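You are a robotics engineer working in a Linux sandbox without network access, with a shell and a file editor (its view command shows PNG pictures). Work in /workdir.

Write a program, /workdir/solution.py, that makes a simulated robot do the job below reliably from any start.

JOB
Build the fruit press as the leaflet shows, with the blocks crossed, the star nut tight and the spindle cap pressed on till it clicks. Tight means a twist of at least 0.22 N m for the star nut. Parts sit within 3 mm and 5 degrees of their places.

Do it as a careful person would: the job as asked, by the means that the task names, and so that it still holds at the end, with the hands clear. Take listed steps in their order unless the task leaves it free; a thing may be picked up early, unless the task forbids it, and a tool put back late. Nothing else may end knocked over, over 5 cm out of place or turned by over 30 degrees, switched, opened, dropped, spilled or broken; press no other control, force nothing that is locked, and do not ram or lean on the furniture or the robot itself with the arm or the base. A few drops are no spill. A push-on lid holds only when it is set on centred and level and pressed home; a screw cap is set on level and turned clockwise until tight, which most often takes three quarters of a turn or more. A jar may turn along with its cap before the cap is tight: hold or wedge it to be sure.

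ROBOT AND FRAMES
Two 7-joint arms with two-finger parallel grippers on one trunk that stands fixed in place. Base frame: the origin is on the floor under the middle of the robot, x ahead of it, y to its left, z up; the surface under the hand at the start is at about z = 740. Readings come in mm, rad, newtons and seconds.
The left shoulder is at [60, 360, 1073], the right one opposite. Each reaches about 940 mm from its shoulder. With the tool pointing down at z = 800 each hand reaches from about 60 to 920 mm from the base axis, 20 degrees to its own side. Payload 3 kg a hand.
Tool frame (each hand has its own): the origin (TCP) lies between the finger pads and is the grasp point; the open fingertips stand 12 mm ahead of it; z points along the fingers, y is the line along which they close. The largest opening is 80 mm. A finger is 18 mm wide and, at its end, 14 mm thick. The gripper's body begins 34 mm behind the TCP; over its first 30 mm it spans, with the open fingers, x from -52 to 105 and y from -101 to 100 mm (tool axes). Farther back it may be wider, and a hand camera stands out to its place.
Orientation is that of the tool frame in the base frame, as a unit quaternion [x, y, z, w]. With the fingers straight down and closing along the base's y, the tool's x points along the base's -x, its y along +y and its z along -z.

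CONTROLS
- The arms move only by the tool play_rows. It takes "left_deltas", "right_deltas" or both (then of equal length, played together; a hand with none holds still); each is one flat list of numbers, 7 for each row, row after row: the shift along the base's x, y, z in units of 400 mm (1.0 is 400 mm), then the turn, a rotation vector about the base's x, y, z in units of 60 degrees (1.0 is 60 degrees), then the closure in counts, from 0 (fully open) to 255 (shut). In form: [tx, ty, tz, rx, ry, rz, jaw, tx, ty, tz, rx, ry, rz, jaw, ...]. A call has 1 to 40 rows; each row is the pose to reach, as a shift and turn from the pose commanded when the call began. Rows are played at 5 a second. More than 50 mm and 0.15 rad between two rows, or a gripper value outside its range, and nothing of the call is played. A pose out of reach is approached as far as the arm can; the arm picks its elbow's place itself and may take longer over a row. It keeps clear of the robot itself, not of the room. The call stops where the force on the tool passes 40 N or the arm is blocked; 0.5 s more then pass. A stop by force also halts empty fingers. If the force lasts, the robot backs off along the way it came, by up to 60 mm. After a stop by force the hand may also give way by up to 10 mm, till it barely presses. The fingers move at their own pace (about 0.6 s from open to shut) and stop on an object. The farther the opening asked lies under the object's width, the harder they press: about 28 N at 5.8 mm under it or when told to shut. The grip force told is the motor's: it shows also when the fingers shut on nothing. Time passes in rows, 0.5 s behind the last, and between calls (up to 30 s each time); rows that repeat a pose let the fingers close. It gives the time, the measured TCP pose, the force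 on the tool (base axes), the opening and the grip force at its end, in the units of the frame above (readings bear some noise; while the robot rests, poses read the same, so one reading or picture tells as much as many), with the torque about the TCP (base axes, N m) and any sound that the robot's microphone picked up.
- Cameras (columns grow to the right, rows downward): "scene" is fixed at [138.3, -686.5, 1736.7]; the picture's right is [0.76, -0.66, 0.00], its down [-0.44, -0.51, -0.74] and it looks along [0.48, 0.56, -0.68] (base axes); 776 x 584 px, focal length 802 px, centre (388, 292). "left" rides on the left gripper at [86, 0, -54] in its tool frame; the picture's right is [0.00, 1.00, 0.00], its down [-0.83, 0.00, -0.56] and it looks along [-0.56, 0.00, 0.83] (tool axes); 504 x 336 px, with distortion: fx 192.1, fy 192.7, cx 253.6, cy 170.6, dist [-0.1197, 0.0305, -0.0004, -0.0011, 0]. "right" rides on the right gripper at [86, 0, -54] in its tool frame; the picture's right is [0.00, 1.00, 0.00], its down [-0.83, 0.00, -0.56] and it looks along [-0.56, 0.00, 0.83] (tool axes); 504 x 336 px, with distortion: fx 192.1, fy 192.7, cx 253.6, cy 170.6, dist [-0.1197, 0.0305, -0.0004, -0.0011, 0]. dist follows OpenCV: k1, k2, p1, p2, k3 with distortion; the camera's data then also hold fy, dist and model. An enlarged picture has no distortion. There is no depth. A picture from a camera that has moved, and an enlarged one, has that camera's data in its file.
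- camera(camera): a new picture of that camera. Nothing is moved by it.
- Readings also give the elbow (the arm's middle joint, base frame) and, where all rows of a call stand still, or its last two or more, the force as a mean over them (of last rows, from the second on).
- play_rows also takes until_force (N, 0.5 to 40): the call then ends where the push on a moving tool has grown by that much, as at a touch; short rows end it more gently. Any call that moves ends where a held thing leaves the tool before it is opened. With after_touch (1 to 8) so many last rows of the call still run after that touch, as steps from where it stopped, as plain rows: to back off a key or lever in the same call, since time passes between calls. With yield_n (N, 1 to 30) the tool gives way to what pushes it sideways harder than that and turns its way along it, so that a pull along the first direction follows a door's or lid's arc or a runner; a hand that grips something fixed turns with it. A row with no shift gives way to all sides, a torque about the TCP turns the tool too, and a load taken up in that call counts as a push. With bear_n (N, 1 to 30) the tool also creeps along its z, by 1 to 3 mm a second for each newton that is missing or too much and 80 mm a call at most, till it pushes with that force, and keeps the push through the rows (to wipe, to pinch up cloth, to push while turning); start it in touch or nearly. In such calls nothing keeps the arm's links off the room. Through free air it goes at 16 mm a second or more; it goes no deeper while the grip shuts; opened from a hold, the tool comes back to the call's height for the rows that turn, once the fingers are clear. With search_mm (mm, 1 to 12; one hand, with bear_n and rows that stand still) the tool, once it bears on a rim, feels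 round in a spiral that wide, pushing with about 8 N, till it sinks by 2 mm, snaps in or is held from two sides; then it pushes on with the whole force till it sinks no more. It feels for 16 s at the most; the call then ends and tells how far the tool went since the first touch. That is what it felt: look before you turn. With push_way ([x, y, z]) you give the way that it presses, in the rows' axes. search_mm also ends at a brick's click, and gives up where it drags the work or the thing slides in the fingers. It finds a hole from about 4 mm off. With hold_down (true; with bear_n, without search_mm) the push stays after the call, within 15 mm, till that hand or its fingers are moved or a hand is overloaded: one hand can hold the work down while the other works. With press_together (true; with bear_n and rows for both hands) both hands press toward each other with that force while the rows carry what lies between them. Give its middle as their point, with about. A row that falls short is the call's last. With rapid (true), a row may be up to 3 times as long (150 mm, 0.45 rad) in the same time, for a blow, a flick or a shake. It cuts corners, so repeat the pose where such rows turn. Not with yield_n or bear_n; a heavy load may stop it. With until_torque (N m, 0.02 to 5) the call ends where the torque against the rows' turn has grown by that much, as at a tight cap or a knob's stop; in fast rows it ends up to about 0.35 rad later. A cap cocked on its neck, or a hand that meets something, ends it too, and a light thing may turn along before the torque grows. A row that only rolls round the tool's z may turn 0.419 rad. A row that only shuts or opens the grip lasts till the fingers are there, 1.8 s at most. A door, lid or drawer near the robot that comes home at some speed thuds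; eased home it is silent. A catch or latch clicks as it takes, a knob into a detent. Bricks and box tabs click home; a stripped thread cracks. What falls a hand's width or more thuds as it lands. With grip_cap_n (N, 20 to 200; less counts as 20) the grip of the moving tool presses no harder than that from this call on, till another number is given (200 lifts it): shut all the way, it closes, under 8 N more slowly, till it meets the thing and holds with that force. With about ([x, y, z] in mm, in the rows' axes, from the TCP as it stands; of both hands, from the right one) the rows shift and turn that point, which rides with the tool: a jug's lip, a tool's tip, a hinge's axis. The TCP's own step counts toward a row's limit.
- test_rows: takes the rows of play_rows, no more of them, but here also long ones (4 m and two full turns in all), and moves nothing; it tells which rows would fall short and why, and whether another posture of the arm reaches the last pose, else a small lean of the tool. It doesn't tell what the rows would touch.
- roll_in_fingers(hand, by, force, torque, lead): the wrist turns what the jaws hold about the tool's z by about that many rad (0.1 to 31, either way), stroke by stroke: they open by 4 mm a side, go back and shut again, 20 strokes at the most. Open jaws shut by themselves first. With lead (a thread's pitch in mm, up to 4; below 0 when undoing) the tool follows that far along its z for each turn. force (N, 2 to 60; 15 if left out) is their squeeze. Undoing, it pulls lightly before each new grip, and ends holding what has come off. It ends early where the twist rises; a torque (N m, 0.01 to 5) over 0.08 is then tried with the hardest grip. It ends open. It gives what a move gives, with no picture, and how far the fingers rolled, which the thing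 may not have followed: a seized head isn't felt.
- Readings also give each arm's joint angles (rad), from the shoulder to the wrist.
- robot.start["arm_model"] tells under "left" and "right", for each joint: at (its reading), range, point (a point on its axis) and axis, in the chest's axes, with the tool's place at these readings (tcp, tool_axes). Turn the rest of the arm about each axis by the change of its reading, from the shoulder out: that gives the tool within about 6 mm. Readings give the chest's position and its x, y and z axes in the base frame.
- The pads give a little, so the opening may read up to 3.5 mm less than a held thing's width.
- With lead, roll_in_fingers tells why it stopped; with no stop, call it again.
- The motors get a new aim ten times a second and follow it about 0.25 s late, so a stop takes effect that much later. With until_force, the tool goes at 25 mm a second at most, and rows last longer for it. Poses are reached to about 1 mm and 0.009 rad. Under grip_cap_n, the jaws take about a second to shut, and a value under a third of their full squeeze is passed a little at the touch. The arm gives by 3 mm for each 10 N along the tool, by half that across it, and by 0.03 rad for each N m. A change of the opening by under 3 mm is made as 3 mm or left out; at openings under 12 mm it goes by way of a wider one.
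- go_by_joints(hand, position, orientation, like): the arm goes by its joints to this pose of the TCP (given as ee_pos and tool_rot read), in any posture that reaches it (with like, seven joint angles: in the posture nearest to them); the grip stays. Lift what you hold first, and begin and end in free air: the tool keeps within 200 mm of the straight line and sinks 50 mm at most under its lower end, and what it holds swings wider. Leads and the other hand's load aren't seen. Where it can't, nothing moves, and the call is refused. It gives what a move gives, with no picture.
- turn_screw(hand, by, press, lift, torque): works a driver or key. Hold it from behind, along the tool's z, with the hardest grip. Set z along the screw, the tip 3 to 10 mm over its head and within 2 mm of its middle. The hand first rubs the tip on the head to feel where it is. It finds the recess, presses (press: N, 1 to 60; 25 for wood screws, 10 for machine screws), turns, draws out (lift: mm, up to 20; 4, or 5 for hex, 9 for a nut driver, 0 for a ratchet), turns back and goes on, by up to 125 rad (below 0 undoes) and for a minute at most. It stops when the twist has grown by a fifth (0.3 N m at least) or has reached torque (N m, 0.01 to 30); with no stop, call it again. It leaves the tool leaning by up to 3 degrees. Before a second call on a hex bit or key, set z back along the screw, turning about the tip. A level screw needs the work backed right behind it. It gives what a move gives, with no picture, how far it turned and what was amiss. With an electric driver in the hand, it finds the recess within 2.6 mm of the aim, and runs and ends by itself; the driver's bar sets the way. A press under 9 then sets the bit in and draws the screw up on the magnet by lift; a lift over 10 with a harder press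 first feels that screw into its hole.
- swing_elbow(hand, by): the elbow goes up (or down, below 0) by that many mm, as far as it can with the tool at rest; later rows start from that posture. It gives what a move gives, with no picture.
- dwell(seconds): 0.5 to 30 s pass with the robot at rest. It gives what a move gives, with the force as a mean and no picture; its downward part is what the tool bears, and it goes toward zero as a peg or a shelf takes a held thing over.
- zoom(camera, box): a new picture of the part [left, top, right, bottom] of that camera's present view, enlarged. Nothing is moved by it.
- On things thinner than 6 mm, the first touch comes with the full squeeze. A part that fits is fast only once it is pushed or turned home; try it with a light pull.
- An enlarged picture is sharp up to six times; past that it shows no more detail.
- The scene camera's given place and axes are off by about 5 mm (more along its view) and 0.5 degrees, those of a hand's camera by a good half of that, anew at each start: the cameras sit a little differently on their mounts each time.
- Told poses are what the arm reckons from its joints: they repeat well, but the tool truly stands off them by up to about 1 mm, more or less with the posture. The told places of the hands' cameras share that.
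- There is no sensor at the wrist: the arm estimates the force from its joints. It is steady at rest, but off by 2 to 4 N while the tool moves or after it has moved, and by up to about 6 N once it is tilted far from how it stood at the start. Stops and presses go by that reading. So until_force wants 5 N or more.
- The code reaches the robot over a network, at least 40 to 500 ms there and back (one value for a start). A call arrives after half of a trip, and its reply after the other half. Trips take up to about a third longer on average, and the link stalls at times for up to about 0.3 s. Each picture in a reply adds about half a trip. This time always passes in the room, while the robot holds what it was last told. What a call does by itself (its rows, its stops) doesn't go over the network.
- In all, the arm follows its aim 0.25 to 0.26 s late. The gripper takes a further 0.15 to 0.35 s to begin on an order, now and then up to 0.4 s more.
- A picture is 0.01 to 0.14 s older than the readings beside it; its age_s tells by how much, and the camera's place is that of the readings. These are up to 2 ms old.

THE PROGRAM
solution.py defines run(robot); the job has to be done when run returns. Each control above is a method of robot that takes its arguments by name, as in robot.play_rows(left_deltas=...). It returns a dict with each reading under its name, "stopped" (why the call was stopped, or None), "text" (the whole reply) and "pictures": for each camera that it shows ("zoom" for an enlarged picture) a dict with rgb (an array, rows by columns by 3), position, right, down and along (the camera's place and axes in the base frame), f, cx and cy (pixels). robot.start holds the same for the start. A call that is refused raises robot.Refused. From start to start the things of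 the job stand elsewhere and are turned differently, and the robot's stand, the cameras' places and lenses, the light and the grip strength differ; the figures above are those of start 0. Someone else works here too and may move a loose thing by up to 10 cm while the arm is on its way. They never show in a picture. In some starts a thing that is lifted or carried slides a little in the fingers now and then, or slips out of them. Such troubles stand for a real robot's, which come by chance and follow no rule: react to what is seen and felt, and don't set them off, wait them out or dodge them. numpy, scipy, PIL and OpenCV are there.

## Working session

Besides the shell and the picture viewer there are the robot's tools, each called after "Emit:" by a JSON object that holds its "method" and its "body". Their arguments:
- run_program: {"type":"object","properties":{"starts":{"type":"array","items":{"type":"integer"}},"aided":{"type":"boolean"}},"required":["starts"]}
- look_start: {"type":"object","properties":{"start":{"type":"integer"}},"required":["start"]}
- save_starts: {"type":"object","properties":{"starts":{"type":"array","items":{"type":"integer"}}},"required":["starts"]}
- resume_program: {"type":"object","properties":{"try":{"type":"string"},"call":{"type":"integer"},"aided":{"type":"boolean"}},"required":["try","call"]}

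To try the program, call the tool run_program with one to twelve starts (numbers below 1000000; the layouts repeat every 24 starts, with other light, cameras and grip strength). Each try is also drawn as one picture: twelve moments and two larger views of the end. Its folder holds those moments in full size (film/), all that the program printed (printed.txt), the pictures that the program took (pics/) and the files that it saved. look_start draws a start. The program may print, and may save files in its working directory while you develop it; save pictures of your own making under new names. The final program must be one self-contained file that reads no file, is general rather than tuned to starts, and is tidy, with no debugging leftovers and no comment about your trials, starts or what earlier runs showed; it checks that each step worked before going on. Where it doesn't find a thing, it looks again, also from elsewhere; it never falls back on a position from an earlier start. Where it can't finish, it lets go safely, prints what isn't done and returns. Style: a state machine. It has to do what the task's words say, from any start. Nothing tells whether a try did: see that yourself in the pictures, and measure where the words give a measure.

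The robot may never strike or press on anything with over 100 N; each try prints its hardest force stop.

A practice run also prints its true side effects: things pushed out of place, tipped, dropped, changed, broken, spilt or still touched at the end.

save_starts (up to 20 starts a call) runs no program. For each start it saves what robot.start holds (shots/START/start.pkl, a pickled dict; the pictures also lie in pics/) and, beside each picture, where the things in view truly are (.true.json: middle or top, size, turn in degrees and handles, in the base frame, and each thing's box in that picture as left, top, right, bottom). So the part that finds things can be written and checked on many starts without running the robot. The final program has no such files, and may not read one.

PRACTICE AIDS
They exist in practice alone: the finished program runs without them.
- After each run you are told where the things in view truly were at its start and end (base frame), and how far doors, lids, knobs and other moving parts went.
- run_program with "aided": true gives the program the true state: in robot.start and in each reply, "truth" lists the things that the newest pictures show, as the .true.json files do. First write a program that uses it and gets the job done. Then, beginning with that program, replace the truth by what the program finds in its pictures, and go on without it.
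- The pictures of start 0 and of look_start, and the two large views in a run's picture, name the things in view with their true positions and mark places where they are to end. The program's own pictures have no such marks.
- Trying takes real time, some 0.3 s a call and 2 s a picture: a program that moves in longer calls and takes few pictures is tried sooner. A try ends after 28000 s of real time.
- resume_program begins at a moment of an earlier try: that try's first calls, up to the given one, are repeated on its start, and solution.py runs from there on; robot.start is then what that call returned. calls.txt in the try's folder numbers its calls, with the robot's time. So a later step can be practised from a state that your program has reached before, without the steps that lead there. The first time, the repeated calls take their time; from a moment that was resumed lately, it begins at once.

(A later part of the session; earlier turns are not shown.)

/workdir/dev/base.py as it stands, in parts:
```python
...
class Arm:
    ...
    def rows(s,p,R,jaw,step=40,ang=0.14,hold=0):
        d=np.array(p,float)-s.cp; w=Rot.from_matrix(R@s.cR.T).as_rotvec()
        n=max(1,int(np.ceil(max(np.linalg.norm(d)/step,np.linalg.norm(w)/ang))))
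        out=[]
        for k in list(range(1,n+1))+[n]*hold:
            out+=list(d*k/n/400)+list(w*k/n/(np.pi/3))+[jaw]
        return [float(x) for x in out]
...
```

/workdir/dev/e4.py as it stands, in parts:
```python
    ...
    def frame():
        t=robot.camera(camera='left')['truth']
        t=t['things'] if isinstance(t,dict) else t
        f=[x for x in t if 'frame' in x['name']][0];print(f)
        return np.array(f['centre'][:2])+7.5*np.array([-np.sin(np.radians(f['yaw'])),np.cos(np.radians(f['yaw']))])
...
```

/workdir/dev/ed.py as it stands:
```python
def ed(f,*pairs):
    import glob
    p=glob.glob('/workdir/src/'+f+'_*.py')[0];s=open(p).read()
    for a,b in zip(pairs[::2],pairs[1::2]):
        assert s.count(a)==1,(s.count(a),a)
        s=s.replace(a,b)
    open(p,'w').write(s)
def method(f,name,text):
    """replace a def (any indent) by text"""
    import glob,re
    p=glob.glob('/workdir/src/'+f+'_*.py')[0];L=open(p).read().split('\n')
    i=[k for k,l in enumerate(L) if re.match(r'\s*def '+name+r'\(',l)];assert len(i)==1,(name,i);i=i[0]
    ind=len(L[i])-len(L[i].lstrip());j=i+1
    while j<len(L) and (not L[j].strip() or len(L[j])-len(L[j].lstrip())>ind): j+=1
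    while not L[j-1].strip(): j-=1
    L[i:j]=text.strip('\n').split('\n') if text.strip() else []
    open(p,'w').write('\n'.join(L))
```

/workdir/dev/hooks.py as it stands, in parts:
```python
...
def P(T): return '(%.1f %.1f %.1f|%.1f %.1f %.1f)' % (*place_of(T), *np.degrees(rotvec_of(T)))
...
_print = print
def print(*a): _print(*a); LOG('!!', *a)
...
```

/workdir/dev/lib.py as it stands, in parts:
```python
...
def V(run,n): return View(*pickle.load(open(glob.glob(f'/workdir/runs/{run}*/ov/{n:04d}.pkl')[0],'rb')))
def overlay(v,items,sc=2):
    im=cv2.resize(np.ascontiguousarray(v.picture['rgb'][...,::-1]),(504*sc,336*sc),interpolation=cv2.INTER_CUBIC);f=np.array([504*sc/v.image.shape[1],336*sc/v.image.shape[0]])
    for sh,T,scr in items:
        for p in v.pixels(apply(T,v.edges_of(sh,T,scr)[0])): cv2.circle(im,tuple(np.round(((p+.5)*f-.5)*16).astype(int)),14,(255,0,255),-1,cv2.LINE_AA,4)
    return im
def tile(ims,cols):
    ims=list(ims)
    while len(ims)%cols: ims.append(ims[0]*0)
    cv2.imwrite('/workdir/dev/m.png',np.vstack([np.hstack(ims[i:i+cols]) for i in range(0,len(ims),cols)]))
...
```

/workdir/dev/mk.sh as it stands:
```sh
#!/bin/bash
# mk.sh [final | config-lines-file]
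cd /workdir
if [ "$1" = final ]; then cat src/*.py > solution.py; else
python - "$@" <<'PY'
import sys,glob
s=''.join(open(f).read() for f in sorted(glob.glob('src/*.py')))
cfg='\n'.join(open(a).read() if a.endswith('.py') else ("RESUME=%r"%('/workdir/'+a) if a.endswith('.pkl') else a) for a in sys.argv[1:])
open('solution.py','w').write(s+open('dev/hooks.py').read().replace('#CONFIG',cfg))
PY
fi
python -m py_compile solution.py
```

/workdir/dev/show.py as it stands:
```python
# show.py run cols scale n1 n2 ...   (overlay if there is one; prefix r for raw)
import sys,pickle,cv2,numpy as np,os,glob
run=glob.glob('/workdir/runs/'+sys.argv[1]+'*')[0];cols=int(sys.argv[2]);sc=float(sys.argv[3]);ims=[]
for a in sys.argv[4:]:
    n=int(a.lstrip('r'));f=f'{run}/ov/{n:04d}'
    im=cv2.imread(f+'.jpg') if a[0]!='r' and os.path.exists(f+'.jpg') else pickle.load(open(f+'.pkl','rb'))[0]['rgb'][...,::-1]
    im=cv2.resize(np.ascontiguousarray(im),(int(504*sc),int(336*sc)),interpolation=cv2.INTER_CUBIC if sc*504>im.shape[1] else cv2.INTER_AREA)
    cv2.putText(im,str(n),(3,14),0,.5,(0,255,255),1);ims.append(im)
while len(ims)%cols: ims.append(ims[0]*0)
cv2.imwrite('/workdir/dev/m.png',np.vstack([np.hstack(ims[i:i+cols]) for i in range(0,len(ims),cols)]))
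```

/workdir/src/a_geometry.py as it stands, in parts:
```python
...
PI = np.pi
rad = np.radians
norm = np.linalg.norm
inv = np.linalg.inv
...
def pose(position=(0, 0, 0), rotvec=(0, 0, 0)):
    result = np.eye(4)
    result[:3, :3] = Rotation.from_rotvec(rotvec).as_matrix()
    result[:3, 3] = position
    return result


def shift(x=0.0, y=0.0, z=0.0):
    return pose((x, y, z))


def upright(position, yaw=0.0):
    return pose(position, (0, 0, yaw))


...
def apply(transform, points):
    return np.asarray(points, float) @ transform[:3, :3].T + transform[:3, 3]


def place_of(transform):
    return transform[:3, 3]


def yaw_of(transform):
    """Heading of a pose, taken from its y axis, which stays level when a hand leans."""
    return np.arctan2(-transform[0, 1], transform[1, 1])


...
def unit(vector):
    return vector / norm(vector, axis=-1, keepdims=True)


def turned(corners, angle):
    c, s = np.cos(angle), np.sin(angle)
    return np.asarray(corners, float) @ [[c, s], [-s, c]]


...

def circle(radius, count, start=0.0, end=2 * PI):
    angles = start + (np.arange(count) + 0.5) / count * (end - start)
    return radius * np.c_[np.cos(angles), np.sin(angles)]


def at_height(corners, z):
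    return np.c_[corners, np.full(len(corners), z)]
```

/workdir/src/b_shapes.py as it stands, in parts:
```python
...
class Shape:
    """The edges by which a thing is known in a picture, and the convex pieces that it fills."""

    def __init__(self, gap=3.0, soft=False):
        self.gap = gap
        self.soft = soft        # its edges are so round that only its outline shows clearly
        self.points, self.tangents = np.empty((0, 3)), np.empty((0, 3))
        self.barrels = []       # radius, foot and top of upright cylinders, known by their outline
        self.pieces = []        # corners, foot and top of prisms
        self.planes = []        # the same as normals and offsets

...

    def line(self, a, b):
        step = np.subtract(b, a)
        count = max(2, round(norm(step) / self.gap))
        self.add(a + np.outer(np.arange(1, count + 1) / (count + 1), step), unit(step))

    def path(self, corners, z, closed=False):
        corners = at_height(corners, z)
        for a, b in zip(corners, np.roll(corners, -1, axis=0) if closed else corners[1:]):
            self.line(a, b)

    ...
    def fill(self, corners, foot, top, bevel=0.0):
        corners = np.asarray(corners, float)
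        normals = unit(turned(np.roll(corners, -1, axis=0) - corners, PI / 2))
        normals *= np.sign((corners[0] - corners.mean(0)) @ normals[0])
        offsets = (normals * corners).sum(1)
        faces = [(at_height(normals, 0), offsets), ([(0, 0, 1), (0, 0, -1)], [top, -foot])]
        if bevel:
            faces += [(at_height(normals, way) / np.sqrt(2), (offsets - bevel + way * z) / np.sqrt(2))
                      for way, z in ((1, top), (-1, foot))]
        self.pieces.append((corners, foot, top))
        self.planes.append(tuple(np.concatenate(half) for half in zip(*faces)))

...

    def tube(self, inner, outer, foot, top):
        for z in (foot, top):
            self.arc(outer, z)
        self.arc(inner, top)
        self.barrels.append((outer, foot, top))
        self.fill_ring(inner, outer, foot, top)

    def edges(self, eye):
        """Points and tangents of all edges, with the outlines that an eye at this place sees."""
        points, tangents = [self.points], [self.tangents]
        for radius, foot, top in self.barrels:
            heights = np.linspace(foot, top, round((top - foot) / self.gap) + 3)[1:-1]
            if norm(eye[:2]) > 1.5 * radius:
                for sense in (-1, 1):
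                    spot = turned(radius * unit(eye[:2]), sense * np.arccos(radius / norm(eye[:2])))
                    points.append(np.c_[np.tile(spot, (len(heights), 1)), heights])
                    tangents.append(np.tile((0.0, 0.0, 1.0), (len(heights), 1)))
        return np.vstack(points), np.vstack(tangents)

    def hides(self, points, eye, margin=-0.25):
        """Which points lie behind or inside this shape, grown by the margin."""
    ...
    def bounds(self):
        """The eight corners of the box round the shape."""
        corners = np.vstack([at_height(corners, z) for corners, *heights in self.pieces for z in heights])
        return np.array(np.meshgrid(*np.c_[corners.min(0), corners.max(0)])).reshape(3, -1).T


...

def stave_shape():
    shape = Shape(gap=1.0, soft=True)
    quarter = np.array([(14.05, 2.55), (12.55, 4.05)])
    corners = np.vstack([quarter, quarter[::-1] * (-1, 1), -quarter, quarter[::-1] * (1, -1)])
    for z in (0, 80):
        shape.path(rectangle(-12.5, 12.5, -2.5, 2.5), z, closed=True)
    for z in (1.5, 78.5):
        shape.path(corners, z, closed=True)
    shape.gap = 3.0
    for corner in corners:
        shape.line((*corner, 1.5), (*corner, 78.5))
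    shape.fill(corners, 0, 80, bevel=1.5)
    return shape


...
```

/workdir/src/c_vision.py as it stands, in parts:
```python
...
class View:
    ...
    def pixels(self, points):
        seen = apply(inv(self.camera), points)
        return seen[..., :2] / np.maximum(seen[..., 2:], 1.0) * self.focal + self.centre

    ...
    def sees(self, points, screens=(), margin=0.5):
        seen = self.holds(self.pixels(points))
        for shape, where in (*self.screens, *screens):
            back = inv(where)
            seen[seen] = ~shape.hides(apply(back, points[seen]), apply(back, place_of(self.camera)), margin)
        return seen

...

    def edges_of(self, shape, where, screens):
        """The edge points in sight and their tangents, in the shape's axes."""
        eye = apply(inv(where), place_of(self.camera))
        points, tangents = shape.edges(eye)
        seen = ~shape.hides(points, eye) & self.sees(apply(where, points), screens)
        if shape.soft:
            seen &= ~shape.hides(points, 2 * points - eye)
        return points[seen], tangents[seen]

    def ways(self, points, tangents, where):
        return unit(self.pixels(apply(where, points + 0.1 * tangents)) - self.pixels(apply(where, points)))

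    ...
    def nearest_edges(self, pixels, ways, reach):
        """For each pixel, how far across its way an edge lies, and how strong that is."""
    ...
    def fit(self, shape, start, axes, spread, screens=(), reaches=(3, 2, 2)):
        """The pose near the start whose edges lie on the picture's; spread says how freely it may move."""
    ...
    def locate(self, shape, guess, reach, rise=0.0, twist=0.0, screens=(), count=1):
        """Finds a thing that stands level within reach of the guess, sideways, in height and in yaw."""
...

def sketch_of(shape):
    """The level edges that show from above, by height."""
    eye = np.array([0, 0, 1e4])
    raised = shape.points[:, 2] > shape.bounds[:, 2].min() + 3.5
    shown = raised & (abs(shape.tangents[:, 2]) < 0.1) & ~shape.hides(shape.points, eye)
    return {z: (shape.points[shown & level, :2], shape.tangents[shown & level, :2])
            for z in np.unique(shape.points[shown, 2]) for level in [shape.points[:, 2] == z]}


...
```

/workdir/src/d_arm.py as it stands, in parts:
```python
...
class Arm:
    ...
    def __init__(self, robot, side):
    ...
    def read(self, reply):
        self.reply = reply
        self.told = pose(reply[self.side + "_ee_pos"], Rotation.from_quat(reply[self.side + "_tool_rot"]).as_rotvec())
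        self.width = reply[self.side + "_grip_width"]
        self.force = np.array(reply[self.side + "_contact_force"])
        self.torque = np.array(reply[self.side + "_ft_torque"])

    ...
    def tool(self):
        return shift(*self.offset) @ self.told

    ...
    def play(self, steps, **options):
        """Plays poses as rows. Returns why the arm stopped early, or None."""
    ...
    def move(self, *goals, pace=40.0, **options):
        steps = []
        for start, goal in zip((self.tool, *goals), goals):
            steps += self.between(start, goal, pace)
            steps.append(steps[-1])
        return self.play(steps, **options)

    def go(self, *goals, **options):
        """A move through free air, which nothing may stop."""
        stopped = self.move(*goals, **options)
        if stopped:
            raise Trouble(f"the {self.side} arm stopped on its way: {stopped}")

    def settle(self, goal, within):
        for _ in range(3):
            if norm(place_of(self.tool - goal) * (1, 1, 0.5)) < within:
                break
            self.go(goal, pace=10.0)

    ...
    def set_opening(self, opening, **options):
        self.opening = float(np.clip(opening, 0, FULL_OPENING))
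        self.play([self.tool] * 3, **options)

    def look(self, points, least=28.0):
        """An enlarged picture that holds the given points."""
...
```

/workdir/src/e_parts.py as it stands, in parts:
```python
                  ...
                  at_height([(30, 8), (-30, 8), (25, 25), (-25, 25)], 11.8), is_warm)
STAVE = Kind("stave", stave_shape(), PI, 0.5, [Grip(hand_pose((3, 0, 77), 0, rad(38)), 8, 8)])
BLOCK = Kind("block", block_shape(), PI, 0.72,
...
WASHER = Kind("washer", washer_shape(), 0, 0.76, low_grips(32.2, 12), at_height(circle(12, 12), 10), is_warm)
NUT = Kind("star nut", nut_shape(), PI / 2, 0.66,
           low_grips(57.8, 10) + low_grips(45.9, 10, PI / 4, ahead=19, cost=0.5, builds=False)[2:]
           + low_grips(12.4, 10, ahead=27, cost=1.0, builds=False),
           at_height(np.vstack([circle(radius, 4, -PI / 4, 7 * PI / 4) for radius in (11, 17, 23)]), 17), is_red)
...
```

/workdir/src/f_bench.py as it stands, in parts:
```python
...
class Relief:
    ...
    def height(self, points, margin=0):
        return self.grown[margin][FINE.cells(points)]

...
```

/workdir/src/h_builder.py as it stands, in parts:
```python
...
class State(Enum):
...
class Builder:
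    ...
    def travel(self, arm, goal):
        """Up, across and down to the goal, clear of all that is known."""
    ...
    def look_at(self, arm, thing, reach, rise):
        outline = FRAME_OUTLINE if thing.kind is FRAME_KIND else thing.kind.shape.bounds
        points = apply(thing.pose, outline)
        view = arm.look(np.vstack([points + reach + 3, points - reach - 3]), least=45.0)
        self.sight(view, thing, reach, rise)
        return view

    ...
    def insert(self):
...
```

View /workdir/dev/m.png

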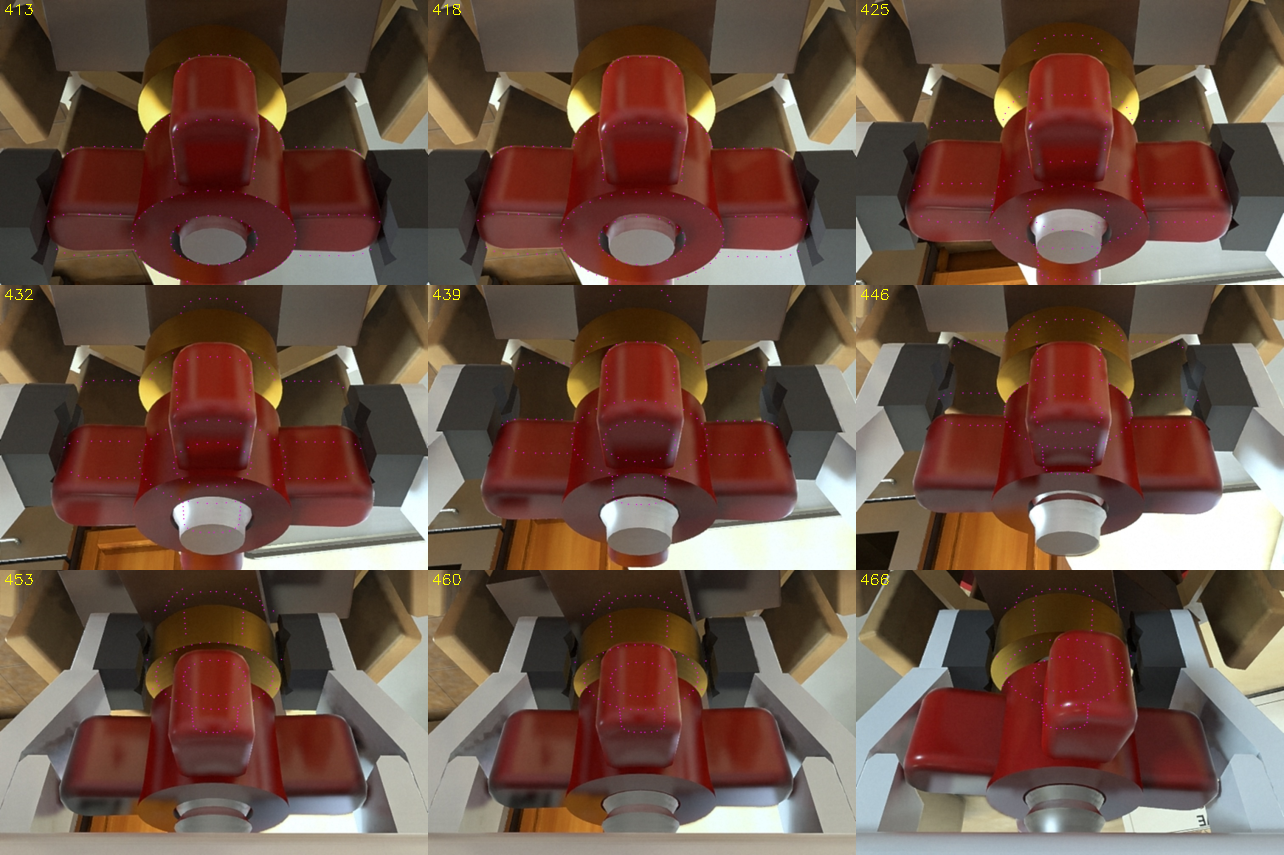

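```bash
cd /workdir; cat > dev/c2.py <<'E'
def exp(self):
    job=self.job;arm=job.arm;b=self.bench
    s=arm.move(shift(z=-38)@arm.tool,pace=1.0,until_force=6)
    nut=arm.tool@self.held
    def shot():
        v=arm.look(apply(b.frame.pose,at_height(circle(40,8),170)))
        s=v.locate(NUT.shape,nut,1.5,2,.05); w=v.fit(WASHER.shape,b.frame.pose@shift(z=146),shift(*place_of(nut)),(1,1,1,1e-4,1e-4,1e-4),[(NUT.shape,s.pose)])
        _print('nut',P(inv(b.frame.pose)@s.pose),'%.2f'%s.score,'washer z %.1f'%(inv(b.frame.pose)@w.pose)[2,3]); return s.pose
    def turn(a,n,lead=0,**k):
        ax=shift(*place_of(nut))
        return arm.play([ax@upright((0,0,lead*a/360*min(j+1,n)/n),rad(a)*min(j+1,n)/n)@inv(ax)@arm.tool for j in range(n+2)],**k)
    arm.set_opening(72); turn(90,6)
    for k in range(16):
        nut=shot()
        z=(inv(b.frame.pose)@nut)[2,3]
        arm.settle(shift(*(place_of(nut)+(0,0,14)-place_of(arm.tool)))@arm.tool,0.5)
        arm.set_opening(0)
        if k==0: arm.go(shift(z=-1.2)@arm.tool)
        if z>157.6:
            s=turn(-180,16,2,until_torque=0.5); _print('turn',arm.force,arm.torque,s)
        else:
            T=[]
            for i in range(18):
                turn(-10,2,2); T.append(arm.torque[2])
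                if T[-1]>0.55: break
            _print(np.array(T),arm.force); s=T[-1]>0.55
        t=arm.torque[2];arm.set_opening(72);_print('twist %.2f'%(t-arm.torque[2]))
        if s: break
        nut=shift(z=-1)@nut
        turn(180,16)
    nut=arm.tool@inv(job.grasp);shot()
    self.held=None;self.travel(arm,shift(z=60)@arm.tool);self.look_at(arm,b.frame,3,2)
    return State.DONE
Builder.tighten=exp
E
dev/mk.sh runs/017_start5/st/0411_tighten.pkl dev/c2.py
```

```text
(no output)
```

Emit:
{"method": "resume_program", "body": {"try": "017_start5", "call": 411}}

```text
start 5: the program ran to its end; ended at 991 s after 136 calls; force stops 0; side effects: none; picture: runs/020_start5/film.png
truly, at the start (base frame, mm): fruit press frame middle [745.0, -32.0, 833.0], turned -94.0 degrees; press stave middle [820.0, 340.0, 790.0], turned 0.0 degrees; press stave middle [820.0, 290.0, 790.0], turned 0.0 degrees; press stave middle [820.0, 240.0, 790.0], turned 0.0 degrees; press stave middle [820.0, 190.0, 790.0], turned 0.0 degrees; press stave middle [820.0, 140.0, 790.0], turned 0.0 degrees; press stave middle [745.0, 340.0, 790.0], turned 0.0 degrees; press stave middle [745.0, 290.0, 790.0], turned 0.0 degrees; press stave middle [745.0, 240.0, 790.0], turned 0.0 degrees; press stave middle [745.0, 190.0, 790.0], turned 0.0 degrees; press stave middle [745.0, 140.0, 790.0], turned 0.0 degrees; drain plate middle [805.0, -261.0, 753.0], turned -88.0 degrees; half plate middle [840.0, -387.0, 767.0], turned -88.0 degrees; press block middle [705.0, -265.0, 753.0], turned -88.0 degrees; half plate middle [760.0, -390.0, 767.0], turned -88.0 degrees; press block middle [640.0, -268.0, 753.0], turned -88.0 degrees
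truly, at the end (base frame, mm): fruit press frame middle [646.0, -27.0, 833.0], turned -101.0 degrees; press stave middle [692.0, 10.0, 840.0], turned -47.0 degrees; press stave middle [597.0, -36.0, 840.0], turned 97.0 degrees; press stave middle [700.0, -55.0, 840.0], turned -118.0 degrees; press stave middle [641.0, -83.0, 840.0], turned -11.0 degrees; press stave middle [603.0, -1.0, 840.0], turned 61.0 degrees; press stave middle [707.0, -21.0, 840.0], turned -83.0 degrees; press stave middle [611.0, -67.0, 840.0], turned -47.0 degrees; press stave middle [662.0, 27.0, 840.0], turned -11.0 degrees; press stave middle [627.0, 22.0, 840.0], turned 25.0 degrees; press stave middle [676.0, -79.0, 840.0], turned 25.0 degrees; drain plate middle [652.0, -28.0, 809.0], turned -69.0 degrees; half plate middle [676.0, -33.0, 827.0], turned -101.0 degrees; press block middle [651.0, -28.0, 859.0], turned -11.0 degrees; half plate middle [629.0, -23.0, 827.0], turned 79.0 degrees; press block middle [653.0, -28.0, 877.0], turned -101.0 degrees
nut (0.2 0.9 167.0|-0.0 -0.1 89.6) 0.60 washer z 146.6
turn [-3.8  2.   3.5] [ 0.04 -0.1   0.09] None
twist 0.03
nut (0.3 0.8 165.9|-0.0 -0.1 90.0) 0.53 washer z 146.5
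turn [-1.3  2.  -1.6] [-0.3   0.16  0.02] None
twist -0.08
nut (0.4 0.8 165.2|-0.0 -0.1 90.0) 0.56 washer z 146.6
turn [-3.2 -0.2  1. ] [-0.11 -0.04  0.15] None
twist 0.02
nut (0.3 0.5 164.2|-0.0 -0.1 89.7) 0.56 washer z 146.5
turn [-5.9  1.8 -0.3] [-0.06  0.11  0.03] None
twist -0.05
nut (0.2 -0.0 163.5|-0.0 -0.1 89.0) 0.57 washer z 146.4
turn [ 0.8  0.2 -0.3] [-0.12  0.    0.02] None
twist 0.01
nut (0.5 0.8 162.1|-0.0 -0.1 89.1) 0.53 washer z 146.4
turn [-6.4  6.1 -0.3] [-0.15 -0.03  0.06] None
twist 0.03
nut (0.4 0.6 161.7|-0.0 -0.1 88.5) 0.53 washer z 146.7
turn [-3.6  0.3  0.4] [-0.21 -0.08  0.05] None
twist -0.08
nut (0.5 0.7 160.2|-0.0 -0.1 88.1) 0.51 washer z 146.5
turn [-1.5  1.9  0. ] [0.05 0.08 0.04] None
twist 0.07
nut (0.5 1.3 159.1|-0.0 -0.1 88.3) 0.47 washer z 146.5
turn [-6.5  5.6  0.2] [-0.26 -0.18  0.03] None
twist -0.10
nut (0.3 1.2 158.1|-0.0 -0.1 88.0) 0.48 washer z 146.5
turn [-6.7  2.7  0.7] [ 0.28 -0.11  0.09] None
twist 0.02
nut (0.2 0.9 157.6|-0.0 -0.1 87.2) 0.46 washer z 146.4
turn [ 3.1 -0.1 -1.7] [-0.37  0.44 -0.08] None
twist -0.13
nut (0.5 1.2 156.3|-0.0 -0.1 87.1) 0.52 washer z 146.5
[ 0.09  0.14 -0.03  0.03  0.06  0.12 -0.18  0.11  0.11 -0.08  0.12  0.07  0.   -0.08  0.01  0.19  0.01  0.03] [-0.3 -5.3  0.8]
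twist -0.08
nut (0.4 0.8 155.8|-0.0 -0.1 87.4) 0.51 washer z 146.6
[ 0.08  0.11  0.32  0.38  0.11 -0.13  0.28  0.81] [ 3.7  2.9 -0.3]
twist 0.85
nut (-1.0 1.0 156.2|0.0 -0.0 102.7) 0.36 washer z 146.0
built 16 calls 547 t 991.1
```

```bash
cd /workdir; grep -c EXTRA runs/020_start5/log.txt; tail -32 runs/020_start5/log.txt | cut -c1-170; python dev/show.py 020_start5 2 1.2 $(ls runs/020_start5/ov/*.jpg | tail -4 | sed 's/.*\/0*//;s/.jpg//')
```

```text
0
  #518 t951 l rows 4  -> [649.9, -30.1, 910.4] F[-4.4, -2.1, 1.8] T[0.01, 0.02, 0.11] w57.8 g26 E[ 291  240 1270]  
  #519 t952 l rows 4  -> [649.7, -30.0, 910.3] F[-1.2, -0.7, 1.6] T[0.0, 0.46, -0.08] w57.8 g27 E[ 293  243 1270]  
  #520 t954 l rows 4  -> [649.5, -29.9, 910.2] F[-1.1, -3.9, 0.6] T[-0.07, 0.31, 0.12] w57.8 g26 E[ 295  247 1270]  
  #521 t955 l rows 4  -> [649.4, -29.8, 910.1] F[1.2, -3.7, -1.9] T[-0.31, 0.08, 0.07] w57.8 g26 E[ 297  250 1269]  
  #522 t956 l rows 4  -> [649.1, -30.0, 910.1] F[-1.0, -3.8, 0.9] T[0.17, 0.16, 0.0] w57.8 g26 E[ 299  254 1268]  
  #523 t958 l rows 4  -> [649.1, -29.8, 910.0] F[-3.2, -2.7, 0.5] T[-0.72, -0.17, -0.08] w57.8 g26 E[ 302  258 1267]  
  #524 t959 l rows 4  -> [649.0, -29.6, 909.9] F[-2.5, -5.1, 1.8] T[0.23, 0.24, 0.01] w57.8 g26 E[ 304  261 1267]  
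  #525 t960 l rows 4  -> [649.0, -28.9, 909.7] F[-2.9, -2.4, 1.4] T[-0.52, 0.09, 0.19] w57.8 g26 E[ 306  265 1265]  
  #526 t962 l rows 4  -> [649.0, -28.7, 909.6] F[-2.8, -6.0, 2.0] T[0.42, 0.18, 0.01] w57.8 g26 E[ 308  268 1264]  
  #527 t963 l rows 4  -> [649.1, -28.5, 909.6] F[-0.3, -5.3, 0.8] T[-0.53, 0.42, 0.03] w57.8 g26 E[ 308  268 1265]  
  #528 t965 l rows 3  -> [649.1, -28.5, 909.6] F[2.3, -0.1, -0.2] T[-0.03, 0.22, 0.11] w71.7 g0 E[ 308  268 1265]  
  #529 t969 l rows 14  -> [653.5, -29.3, 908.9] F[1.4, 1.2, -2.3] T[-0.11, 0.22, -0.08] w71.7 g0 E[ 278  218 1270]  
  #530 t970 l rows 4  -> [655.7, -28.3, 909.0] F[0.8, -0.7, -0.9] T[-0.02, 0.06, -0.07] w71.7 g0 E[ 275  211 1269]  
    fit #531 star 0.51 (650.7 -29.7 896.0|-0.1 -0.0 -13.6)
    fit #531 washer 0.93 (649.6 -29.8 886.9|-0.0 0.0 -101.0)
  #532 t972 l rows 2  -> [649.9, -29.2, 909.9] F[2.6, 0.5, -0.7] T[-0.19, 0.33, -0.05] w71.7 g0 E[ 272  211 1272]  
  #533 t972 l rows 2  -> [650.9, -29.9, 909.9] F[1.9, 0.5, -0.8] T[-0.06, 0.33, 0.02] w71.7 g0 E[ 272  211 1271]  
  #534 t973 l rows 2  -> [652.1, -29.6, 909.7] F[1.3, 1.2, -0.8] T[-0.28, 0.25, 0.14] w71.7 g0 E[ 273  211 1271]  
  #535 t975 l rows 3  -> [652.1, -29.4, 909.7] F[-0.3, 2.0, -0.3] T[-0.1, 0.22, 0.24] w57.8 g26 E[ 273  211 1271]  
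  #536 t977 l rows 4  -> [652.0, -29.8, 909.6] F[1.1, 0.6, -0.6] T[-0.03, 0.28, 0.08] w57.8 g26 E[ 275  214 1270]  
  #537 t978 l rows 4  -> [651.9, -30.1, 909.6] F[0.8, -0.3, 0.0] T[0.06, 0.13, 0.11] w57.8 g26 E[ 277  217 1270]  
  #538 t980 l rows 4  -> [651.9, -30.5, 909.6] F[-0.3, -1.7, -0.5] T[-0.12, 0.17, 0.32] w57.8 g26 E[ 280  220 1270]  
  #539 t981 l rows 4  -> [650.6, -29.8, 909.7] F[1.6, 0.3, -1.3] T[-0.01, 0.03, 0.38] w57.5 g26 E[ 281  224 1272]  
  #540 t982 l rows 4  -> [650.5, -29.7, 909.7] F[-1.9, -1.1, -1.9] T[0.06, -0.08, 0.11] w56.1 g22 E[ 281  224 1272]  
  #541 t984 l rows 4  -> [648.8, -34.0, 909.7] F[-4.6, -6.5, -1.4] T[-0.04, 0.13, -0.13] w42.5 g26 E[ 283  227 1271]  
  #542 t986 l rows 4  -> [651.2, -28.4, 909.3] F[3.1, 0.6, -0.3] T[-0.03, 0.18, 0.28] w35.7 g26 E[ 285  232 1272]  
  #543 t987 l rows 4  -> [651.2, -28.4, 909.3] F[3.7, 2.9, -0.3] T[0.02, 0.85, 0.81] w35.7 g26 E[ 287  235 1271]  
  #544 t989 l rows 3  -> [650.7, -29.4, 909.4] F[2.0, 0.2, -2.3] T[-0.07, 0.22, -0.04] w71.7 g0 E[ 287  235 1271]  
    fit #545 star 0.36 (651.1 -28.3 896.5|-0.0 0.0 1.7)
    fit #545 washer 0.00 (649.8 -29.1 886.3|-0.0 0.0 -101.0)
  #546 t991 l rows 3  -> [650.5, -29.4, 968.9] F[0.3, 1.4, -1.6] T[-0.24, -0.05, 0.04] w71.7 g0 E[ 274  242 1290]  
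    fit #547 frame 0.86 (651.2 -29.0 739.8|-0.0 0.0 -100.7)
```

View /workdir/dev/m.png

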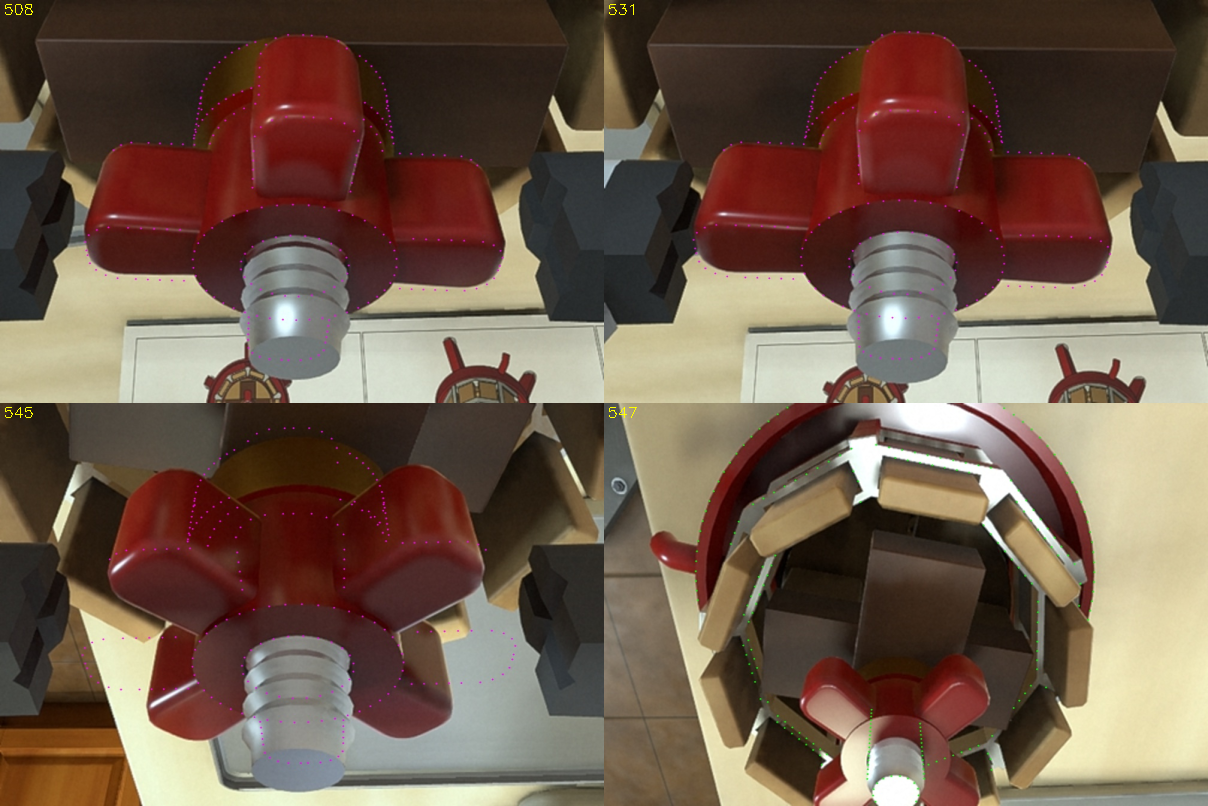

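```bash
cd /workdir; cat > dev/t.py <<'E'
exec(open('/workdir/dev/lib.py').read())
import re
for run in ('020_start5','017_start5'):
  last={};k=0
  for l in open(f'runs/{run}/log.txt'):
    m=re.match(r'\s+#(\d+) t\d+ (\w) rows.*-> (\[.*?\])',l)
    if m: last=(int(m[1]),m[2],np.array(eval(m[3])))
    m=re.match(r'\s+fit #(\d+)',l)
    if m and last and int(m[1])==last[0]+1:
        v=V(run,int(m[1]));o=place_of(v.tool)-last[2];k+=1
        if run[:3]=='020' or k%9==0: print(run[:3],m[1],last[1],o,v.tool[:3,:3].T@o,'yaw %.0f'%np.degrees(yaw_of(v.tool)))
        last=None
E
python dev/t.py
```

```text
020 415 l [ 0.05 -0.47 -0.02] [-0.14 -0.45  0.02] yaw -11
020 424 l [ 0.12 -0.19 -0.09] [-0.16 -0.16  0.09] yaw -11
020 432 l [-0.2  -0.68  0.27] [ 0.07 -0.71 -0.27] yaw -11
020 440 l [-0.32 -0.48 -0.07] [ 0.23 -0.53  0.07] yaw -11
020 450 l [-0.18 -0.14 -0.12] [ 0.15 -0.18  0.13] yaw -11
020 458 l [-0.1  -0.44 -0.11] [ 0.02 -0.45  0.11] yaw -11
020 465 l [-0.02 -0.87  0.13] [-0.14 -0.86 -0.13] yaw -11
020 475 l [-0.09 -0.43 -0.13] [ 0.01 -0.44  0.13] yaw -11
020 483 l [-0.05 -0.62 -0.03] [-0.07 -0.62  0.03] yaw -11
020 490 l [ 0.06 -0.2  -0.01] [-0.1  -0.18  0.01] yaw -11
020 498 l [ 0.35 -0.48  0.06] [-0.43 -0.41 -0.06] yaw -11
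020 508 l [ 0.03 -0.3   0.01] [-0.09 -0.29 -0.01] yaw -11
020 531 l [-0.55 -0.27  0.1 ] [ 0.49 -0.37 -0.1 ] yaw -11
020 545 l [-0.06 -0.32 -0.36] [-0.32 -0.06  0.36] yaw -91
020 547 l [ 0.03 -0.56  0.  ] [-0.56  0.04 -0.  ] yaw -91
017 30 r [0.55 1.16 0.44] [ 0.27 -1.28 -0.35] yaw 158
017 62 r [ 0.32  1.35 -0.38] [-0.48  1.33  0.26] yaw 3
017 98 r [ 0.37  1.56 -0.  ] [-0.97 -1.1  -0.66] yaw 120
017 126 l [-0.07 -0.36  0.29] [-0.15  0.27 -0.35] yaw -149
017 151 l [ 0.01 -0.5  -0.26] [-0.31  0.46  0.08] yaw -155
017 177 l [-0.37 -0.13 -0.17] [-0.39  0.14 -0.09] yaw 180
017 210 l [-0.22  0.09 -0.05] [-0.22 -0.04 -0.1 ] yaw 169
017 238 l [-0.3  -0.43 -0.13] [-0.32  0.43 -0.08] yaw 180
017 277 l [-0.01 -0.1  -0.16] [-0.05  0.08  0.16] yaw 133
017 307 l [-0.06 -0.28 -0.18] [-0.16  0.28  0.11] yaw 180
017 343 l [-0.15 -0.3  -0.14] [0.   0.31 0.19] yaw 133
017 369 r [0.26 1.58 0.05] [-1.4  -0.33 -0.7 ] yaw 92
017 398 l [ 0.27 -0.24 -0.16] [-0.04  0.36  0.16] yaw -131
```

```bash
cd /workdir; cat > dev/t.py <<'E'
import sys; sys.path.insert(0,'dev')
from ed import *
ed('b','''    def __init__(self, gap=3.0, soft=False):
        self.gap = gap
        self.soft = soft        # its edges are so round that only its outline shows clearly
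        self.points, self.tangents = np.empty((0, 3)), np.empty((0, 3))
''','''    def __init__(self, gap=3.0):
        self.gap = gap
        self.points, self.tangents = np.empty((0, 3)), np.empty((0, 3))
        self.soft = []          # which points lie on edges so round that they only show in outline
''',
'''    def tube(self,''','''    def rounded_prism(self, corners, foot, top, bevel):
        first = len(self.points)
        normals = outward(corners)
        mitres = normals + np.roll(normals, 1, axis=0)
        inset = corners - 2 * bevel * mitres / np.square(mitres).sum(1, keepdims=True)
        for z, loop in ((foot, inset), (foot + bevel, corners), (top - bevel, corners), (top, inset)):
            self.path(loop, z, closed=True, least=1)
        for corner in corners:
            self.line((*corner, foot + bevel), (*corner, top - bevel), gap=3.0)
        self.fill(corners, foot, top, bevel)
        self.soft += range(first, len(self.points))

    def tube(self,''',
'''        normals = unit(turned(np.roll(corners, -1, axis=0) - corners, PI / 2))
        normals *= np.sign((corners[0] - corners.mean(0)) @ normals[0])
''','''        normals = outward(corners)
''',
'''    def line(self, a, b):
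        step = np.subtract(b, a)
        count = max(2, round(norm(step) / self.gap))
''','''    def line(self, a, b, gap=None):
        step = np.subtract(b, a)
        count = max(1, round(norm(step) / (gap or self.gap)))
''',
', least=1)',')',
'''        return np.vstack(points), np.vstack(tangents)
''','''        points, tangents = np.vstack(points), np.vstack(tangents)
        hidden = self.hides(points, eye)
        hidden[self.soft] |= self.hides(points[self.soft], 2 * points[self.soft] - eye)
        return points[~hidden], tangents[~hidden]
''',
'Points and tangents of all edges, with the outlines that an eye at this place sees.','Points and tangents of the edges and outlines that an eye at this place sees.')
method('b','stave_shape','''
def stave_shape():
    shape = Shape(gap=1.0)
    shape.rounded_prism(octagon(14.05, 4.05, 1.5), 0, 80, 1.5)
    return shape
''')
method('b','nut_shape','''
def nut_shape(half=6.2, reach=28.9, foot=3.0, top=17.0, bevel=2.0, hub=14.1, high=18.0, bore=7.5, fl=16.0, fh=2.0):
    shape = Shape(gap=1.5)
    shape.tube(bore, hub, 0, high)
    for angle in (0, PI / 2):
        shape.rounded_prism(turned(octagon(reach, half, bevel), angle), foot, top, bevel)
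    return shape
''')
ed('a','''def circle(''','''def octagon(x, y, cut):
    """A rectangle round the origin with its corners cut off."""
    quarter = np.array([(x, y - cut), (x - cut, y)])
    return np.vstack([quarter, quarter[::-1] * (-1, 1), -quarter, quarter[::-1] * (1, -1)])


def outward(corners):
    """The normals of a convex polygon's sides."""
    normals = unit(turned(np.roll(corners, -1, axis=0) - corners, PI / 2))
    return normals * np.sign((corners[0] - corners.mean(0)) @ normals[0])


def circle(''')
method('c','edges_of','''
    def edges_of(self, shape, where, screens):
        """The edge points in sight and their tangents, in the shape's axes."""
        points, tangents = shape.edges(apply(inv(where), place_of(self.camera)))
        seen = self.sees(apply(where, points), screens)
        return points[seen], tangents[seen]
''')
method('c','sketch_of','''
def sketch_of(shape):
    """The level edges that show from above, by height."""
    points, tangents = shape.edges(np.array([0, 0, 1e4]))
    shown = (points[:, 2] > shape.bounds[:, 2].min() + 3.5) & (abs(tangents[:, 2]) < 0.1)
    return {z: (points[shown & level, :2], tangents[shown & level, :2])
            for z in np.unique(points[shown, 2]) for level in [points[:, 2] == z]}
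''')
E
python dev/t.py; python dev/show.py 017_start5 1 2.4 r403;cp dev/m.png dev/m2.png; cat > dev/t.py <<'E'
exec(open('/workdir/dev/lib.py').read())
obs=[('017_start5',401,upright((630.7,125.3,750),rad(29))),('017_start5',403,upright((630.7,125.3,750),rad(29))),('017_start5',405,upright((630.7,125,750),rad(29))),('017_start5',411,upright((650.1,-29.7,929.4),rad(-11))),('020_start5',531,upright((650.7,-29.7,896),rad(-13.6))),('020_start5',545,upright((651.1,-28.3,896),rad(-47)))]
ims=[]
sh=nut_shape()
for r,n,T in obs:
    v=V(r,n);s=v.locate(sh,T,2,1.5,.08);print(n,P(s.pose),s.score);ims.append(overlay(v,[(sh,s.pose,[])],2)[::,::])
tile([cv2.resize(i,None,fx=.7,fy=.7,interpolation=cv2.INTER_AREA) for i in ims],2)
E
python dev/t.py
```

```text
401 (630.3 125.9 750.6 y28.8) 0.7130801687763713
403 (630.4 125.7 750.9 y28.1) 0.6111111111111112
405 (630.2 125.7 751.1 y29.5) 0.6952380952380952
411 (650.4 -27.9 930.4 y-11.1) 0.6927083333333334
531 (649.4 -29.2 896.8 y-12.9) 0.5302325581395348
545 (651.2 -27.8 896.8 y-46.3) 0.5470085470085471
```

View /workdir/dev/m.png

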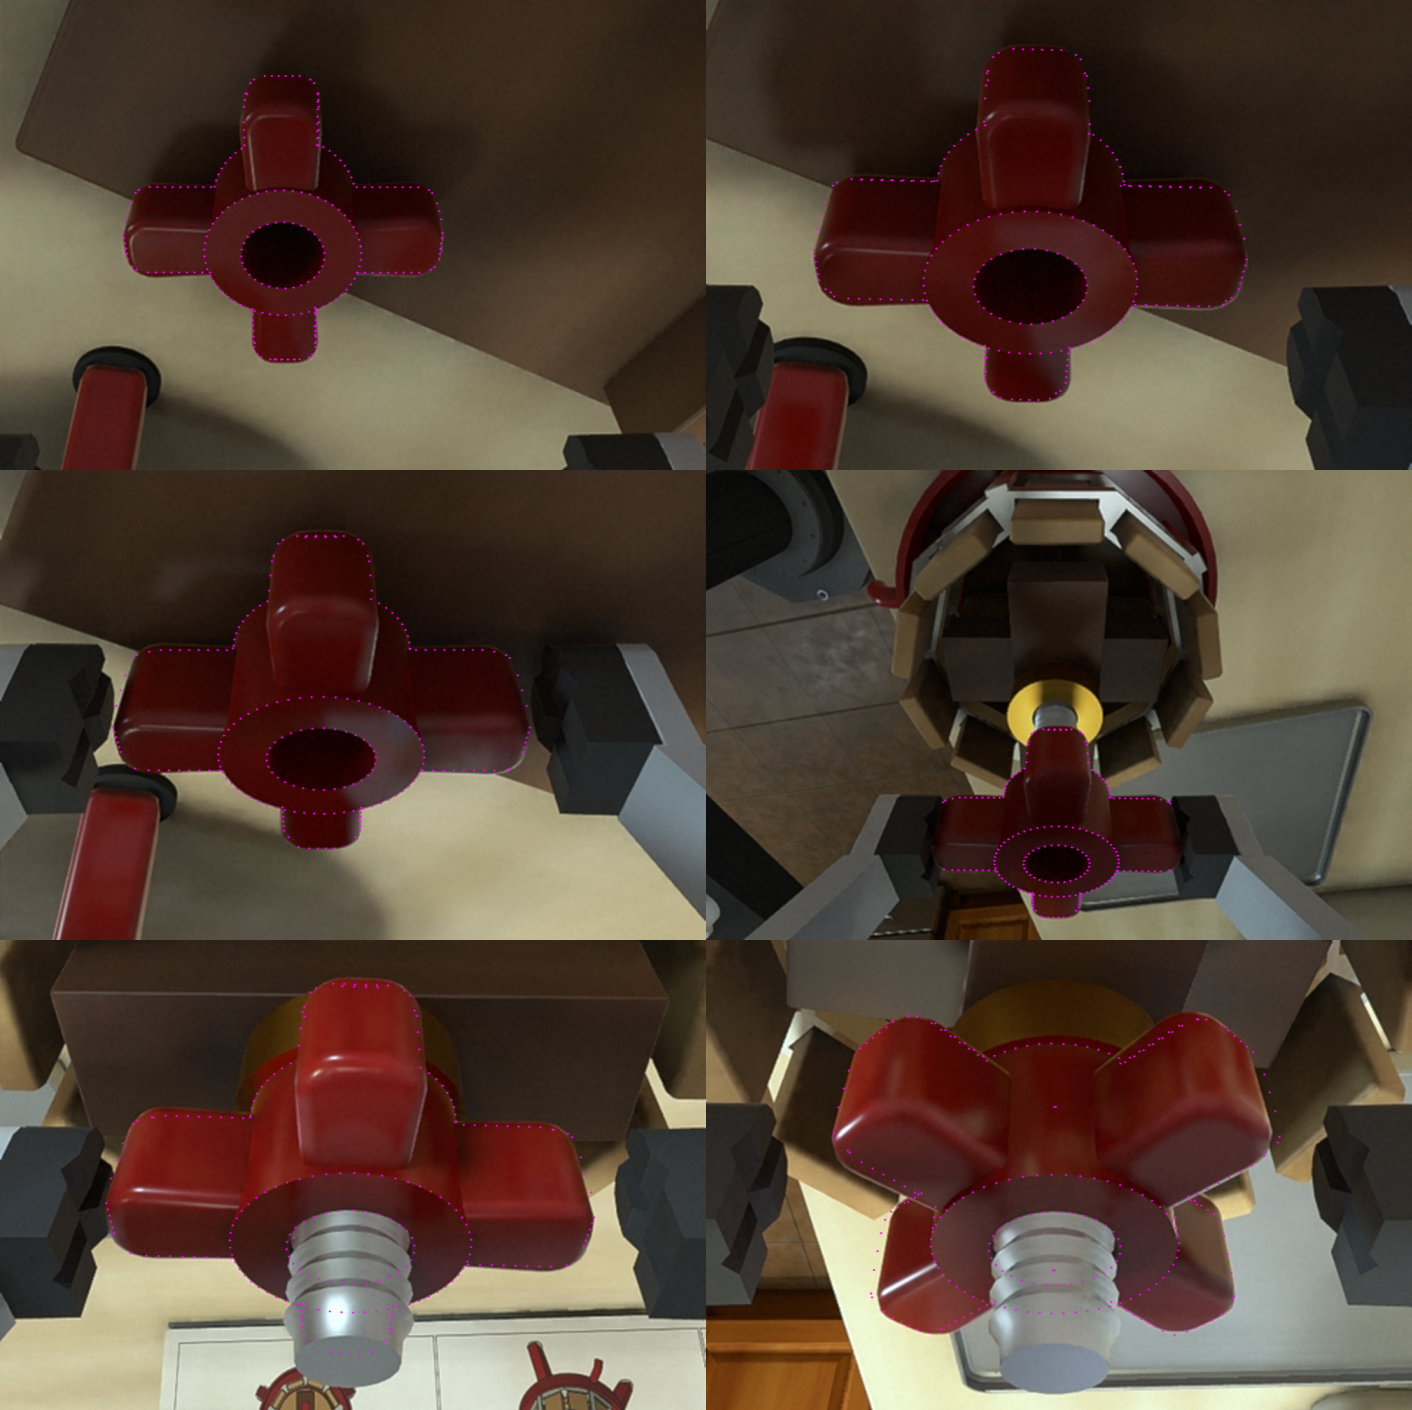

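```bash
cd /workdir; export OMP_NUM_THREADS=1 OPENBLAS_NUM_THREADS=1; cat > dev/t.py <<'E'
exec(open('/workdir/dev/lib.py').read())
obs=[('017_start5',401,upright((630.7,125.3,750),rad(29))),('017_start5',403,upright((630.7,125.3,750),rad(29))),('017_start5',405,upright((630.7,125,750),rad(29))),('017_start5',411,upright((650.1,-29.7,929.4),rad(-11))),('020_start5',531,upright((650.7,-29.7,896),rad(-13.6))),('020_start5',545,upright((651.1,-28.3,896),rad(-47)))]
obs=[[V(r,n),T] for r,n,T in obs]
p=dict(half=6.0,foot=3.0, top=17.0, bevel=2.0, hub=14.0, high=18.0, bore=7.5)
def cost(p):
    sh=nut_shape(reach=29.0,**p);c=0;out=[]
    for v,T in obs:
        s=v.fit(sh,T,shift(*place_of(T)),(2,2,2,1e-4,1e-4,.05),(),(5,3,2))
        pts,tan=v.edges_of(sh,s.pose,());off,st=v.nearest_edges(v.pixels(apply(s.pose,pts)),v.ways(pts,tan,s.pose),3)
        c+=np.mean(np.where(st>0,np.minimum(off**2,4),4));out.append(s)
    return c,out
best,out=cost(p)
for step in (.5,.25,.12):
  for it in range(2):
    for k in p:
        for d in (step,-step):
            q={**p,k:p[k]+d};c,o=cost(q)
            if c<best: best,p,out=c,q,o;break
    for ob,s in zip(obs,out): ob[1]=s.pose
    best,out=cost(p)
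    print(round(best,2),p)
for s in out: print(P(s.pose),round(s.score,2))
E
time python dev/t.py
```

```text
5.95 {'half': 6.5, 'foot': 2.5, 'top': 17.0, 'bevel': 2.0, 'hub': 14.0, 'high': 18.0, 'bore': 7.5}
5.97 {'half': 6.5, 'foot': 2.5, 'top': 17.0, 'bevel': 2.0, 'hub': 14.0, 'high': 18.0, 'bore': 7.5}
5.47 {'half': 6.5, 'foot': 2.25, 'top': 17.25, 'bevel': 2.25, 'hub': 14.0, 'high': 18.0, 'bore': 7.5}
5.6 {'half': 6.5, 'foot': 2.25, 'top': 17.25, 'bevel': 2.25, 'hub': 14.0, 'high': 18.0, 'bore': 7.5}
5.33 {'half': 6.5, 'foot': 2.37, 'top': 17.25, 'bevel': 2.25, 'hub': 14.0, 'high': 18.0, 'bore': 7.38}
5.32 {'half': 6.5, 'foot': 2.37, 'top': 17.37, 'bevel': 2.25, 'hub': 14.0, 'high': 18.0, 'bore': 7.38}
(630.1 126.2 751.0 y29.0) 0.75
(630.2 126.1 751.3 y29.1) 0.82
(630.1 126.0 751.2 y29.0) 0.82
(650.5 -28.0 930.3 y-11.2) 0.81
(649.0 -29.2 897.0 y-13.7) 0.62
(651.1 -28.1 896.5 y-43.9) 0.59
real	0m9.429s
user	0m9.319s
sys	0m0.054s
```

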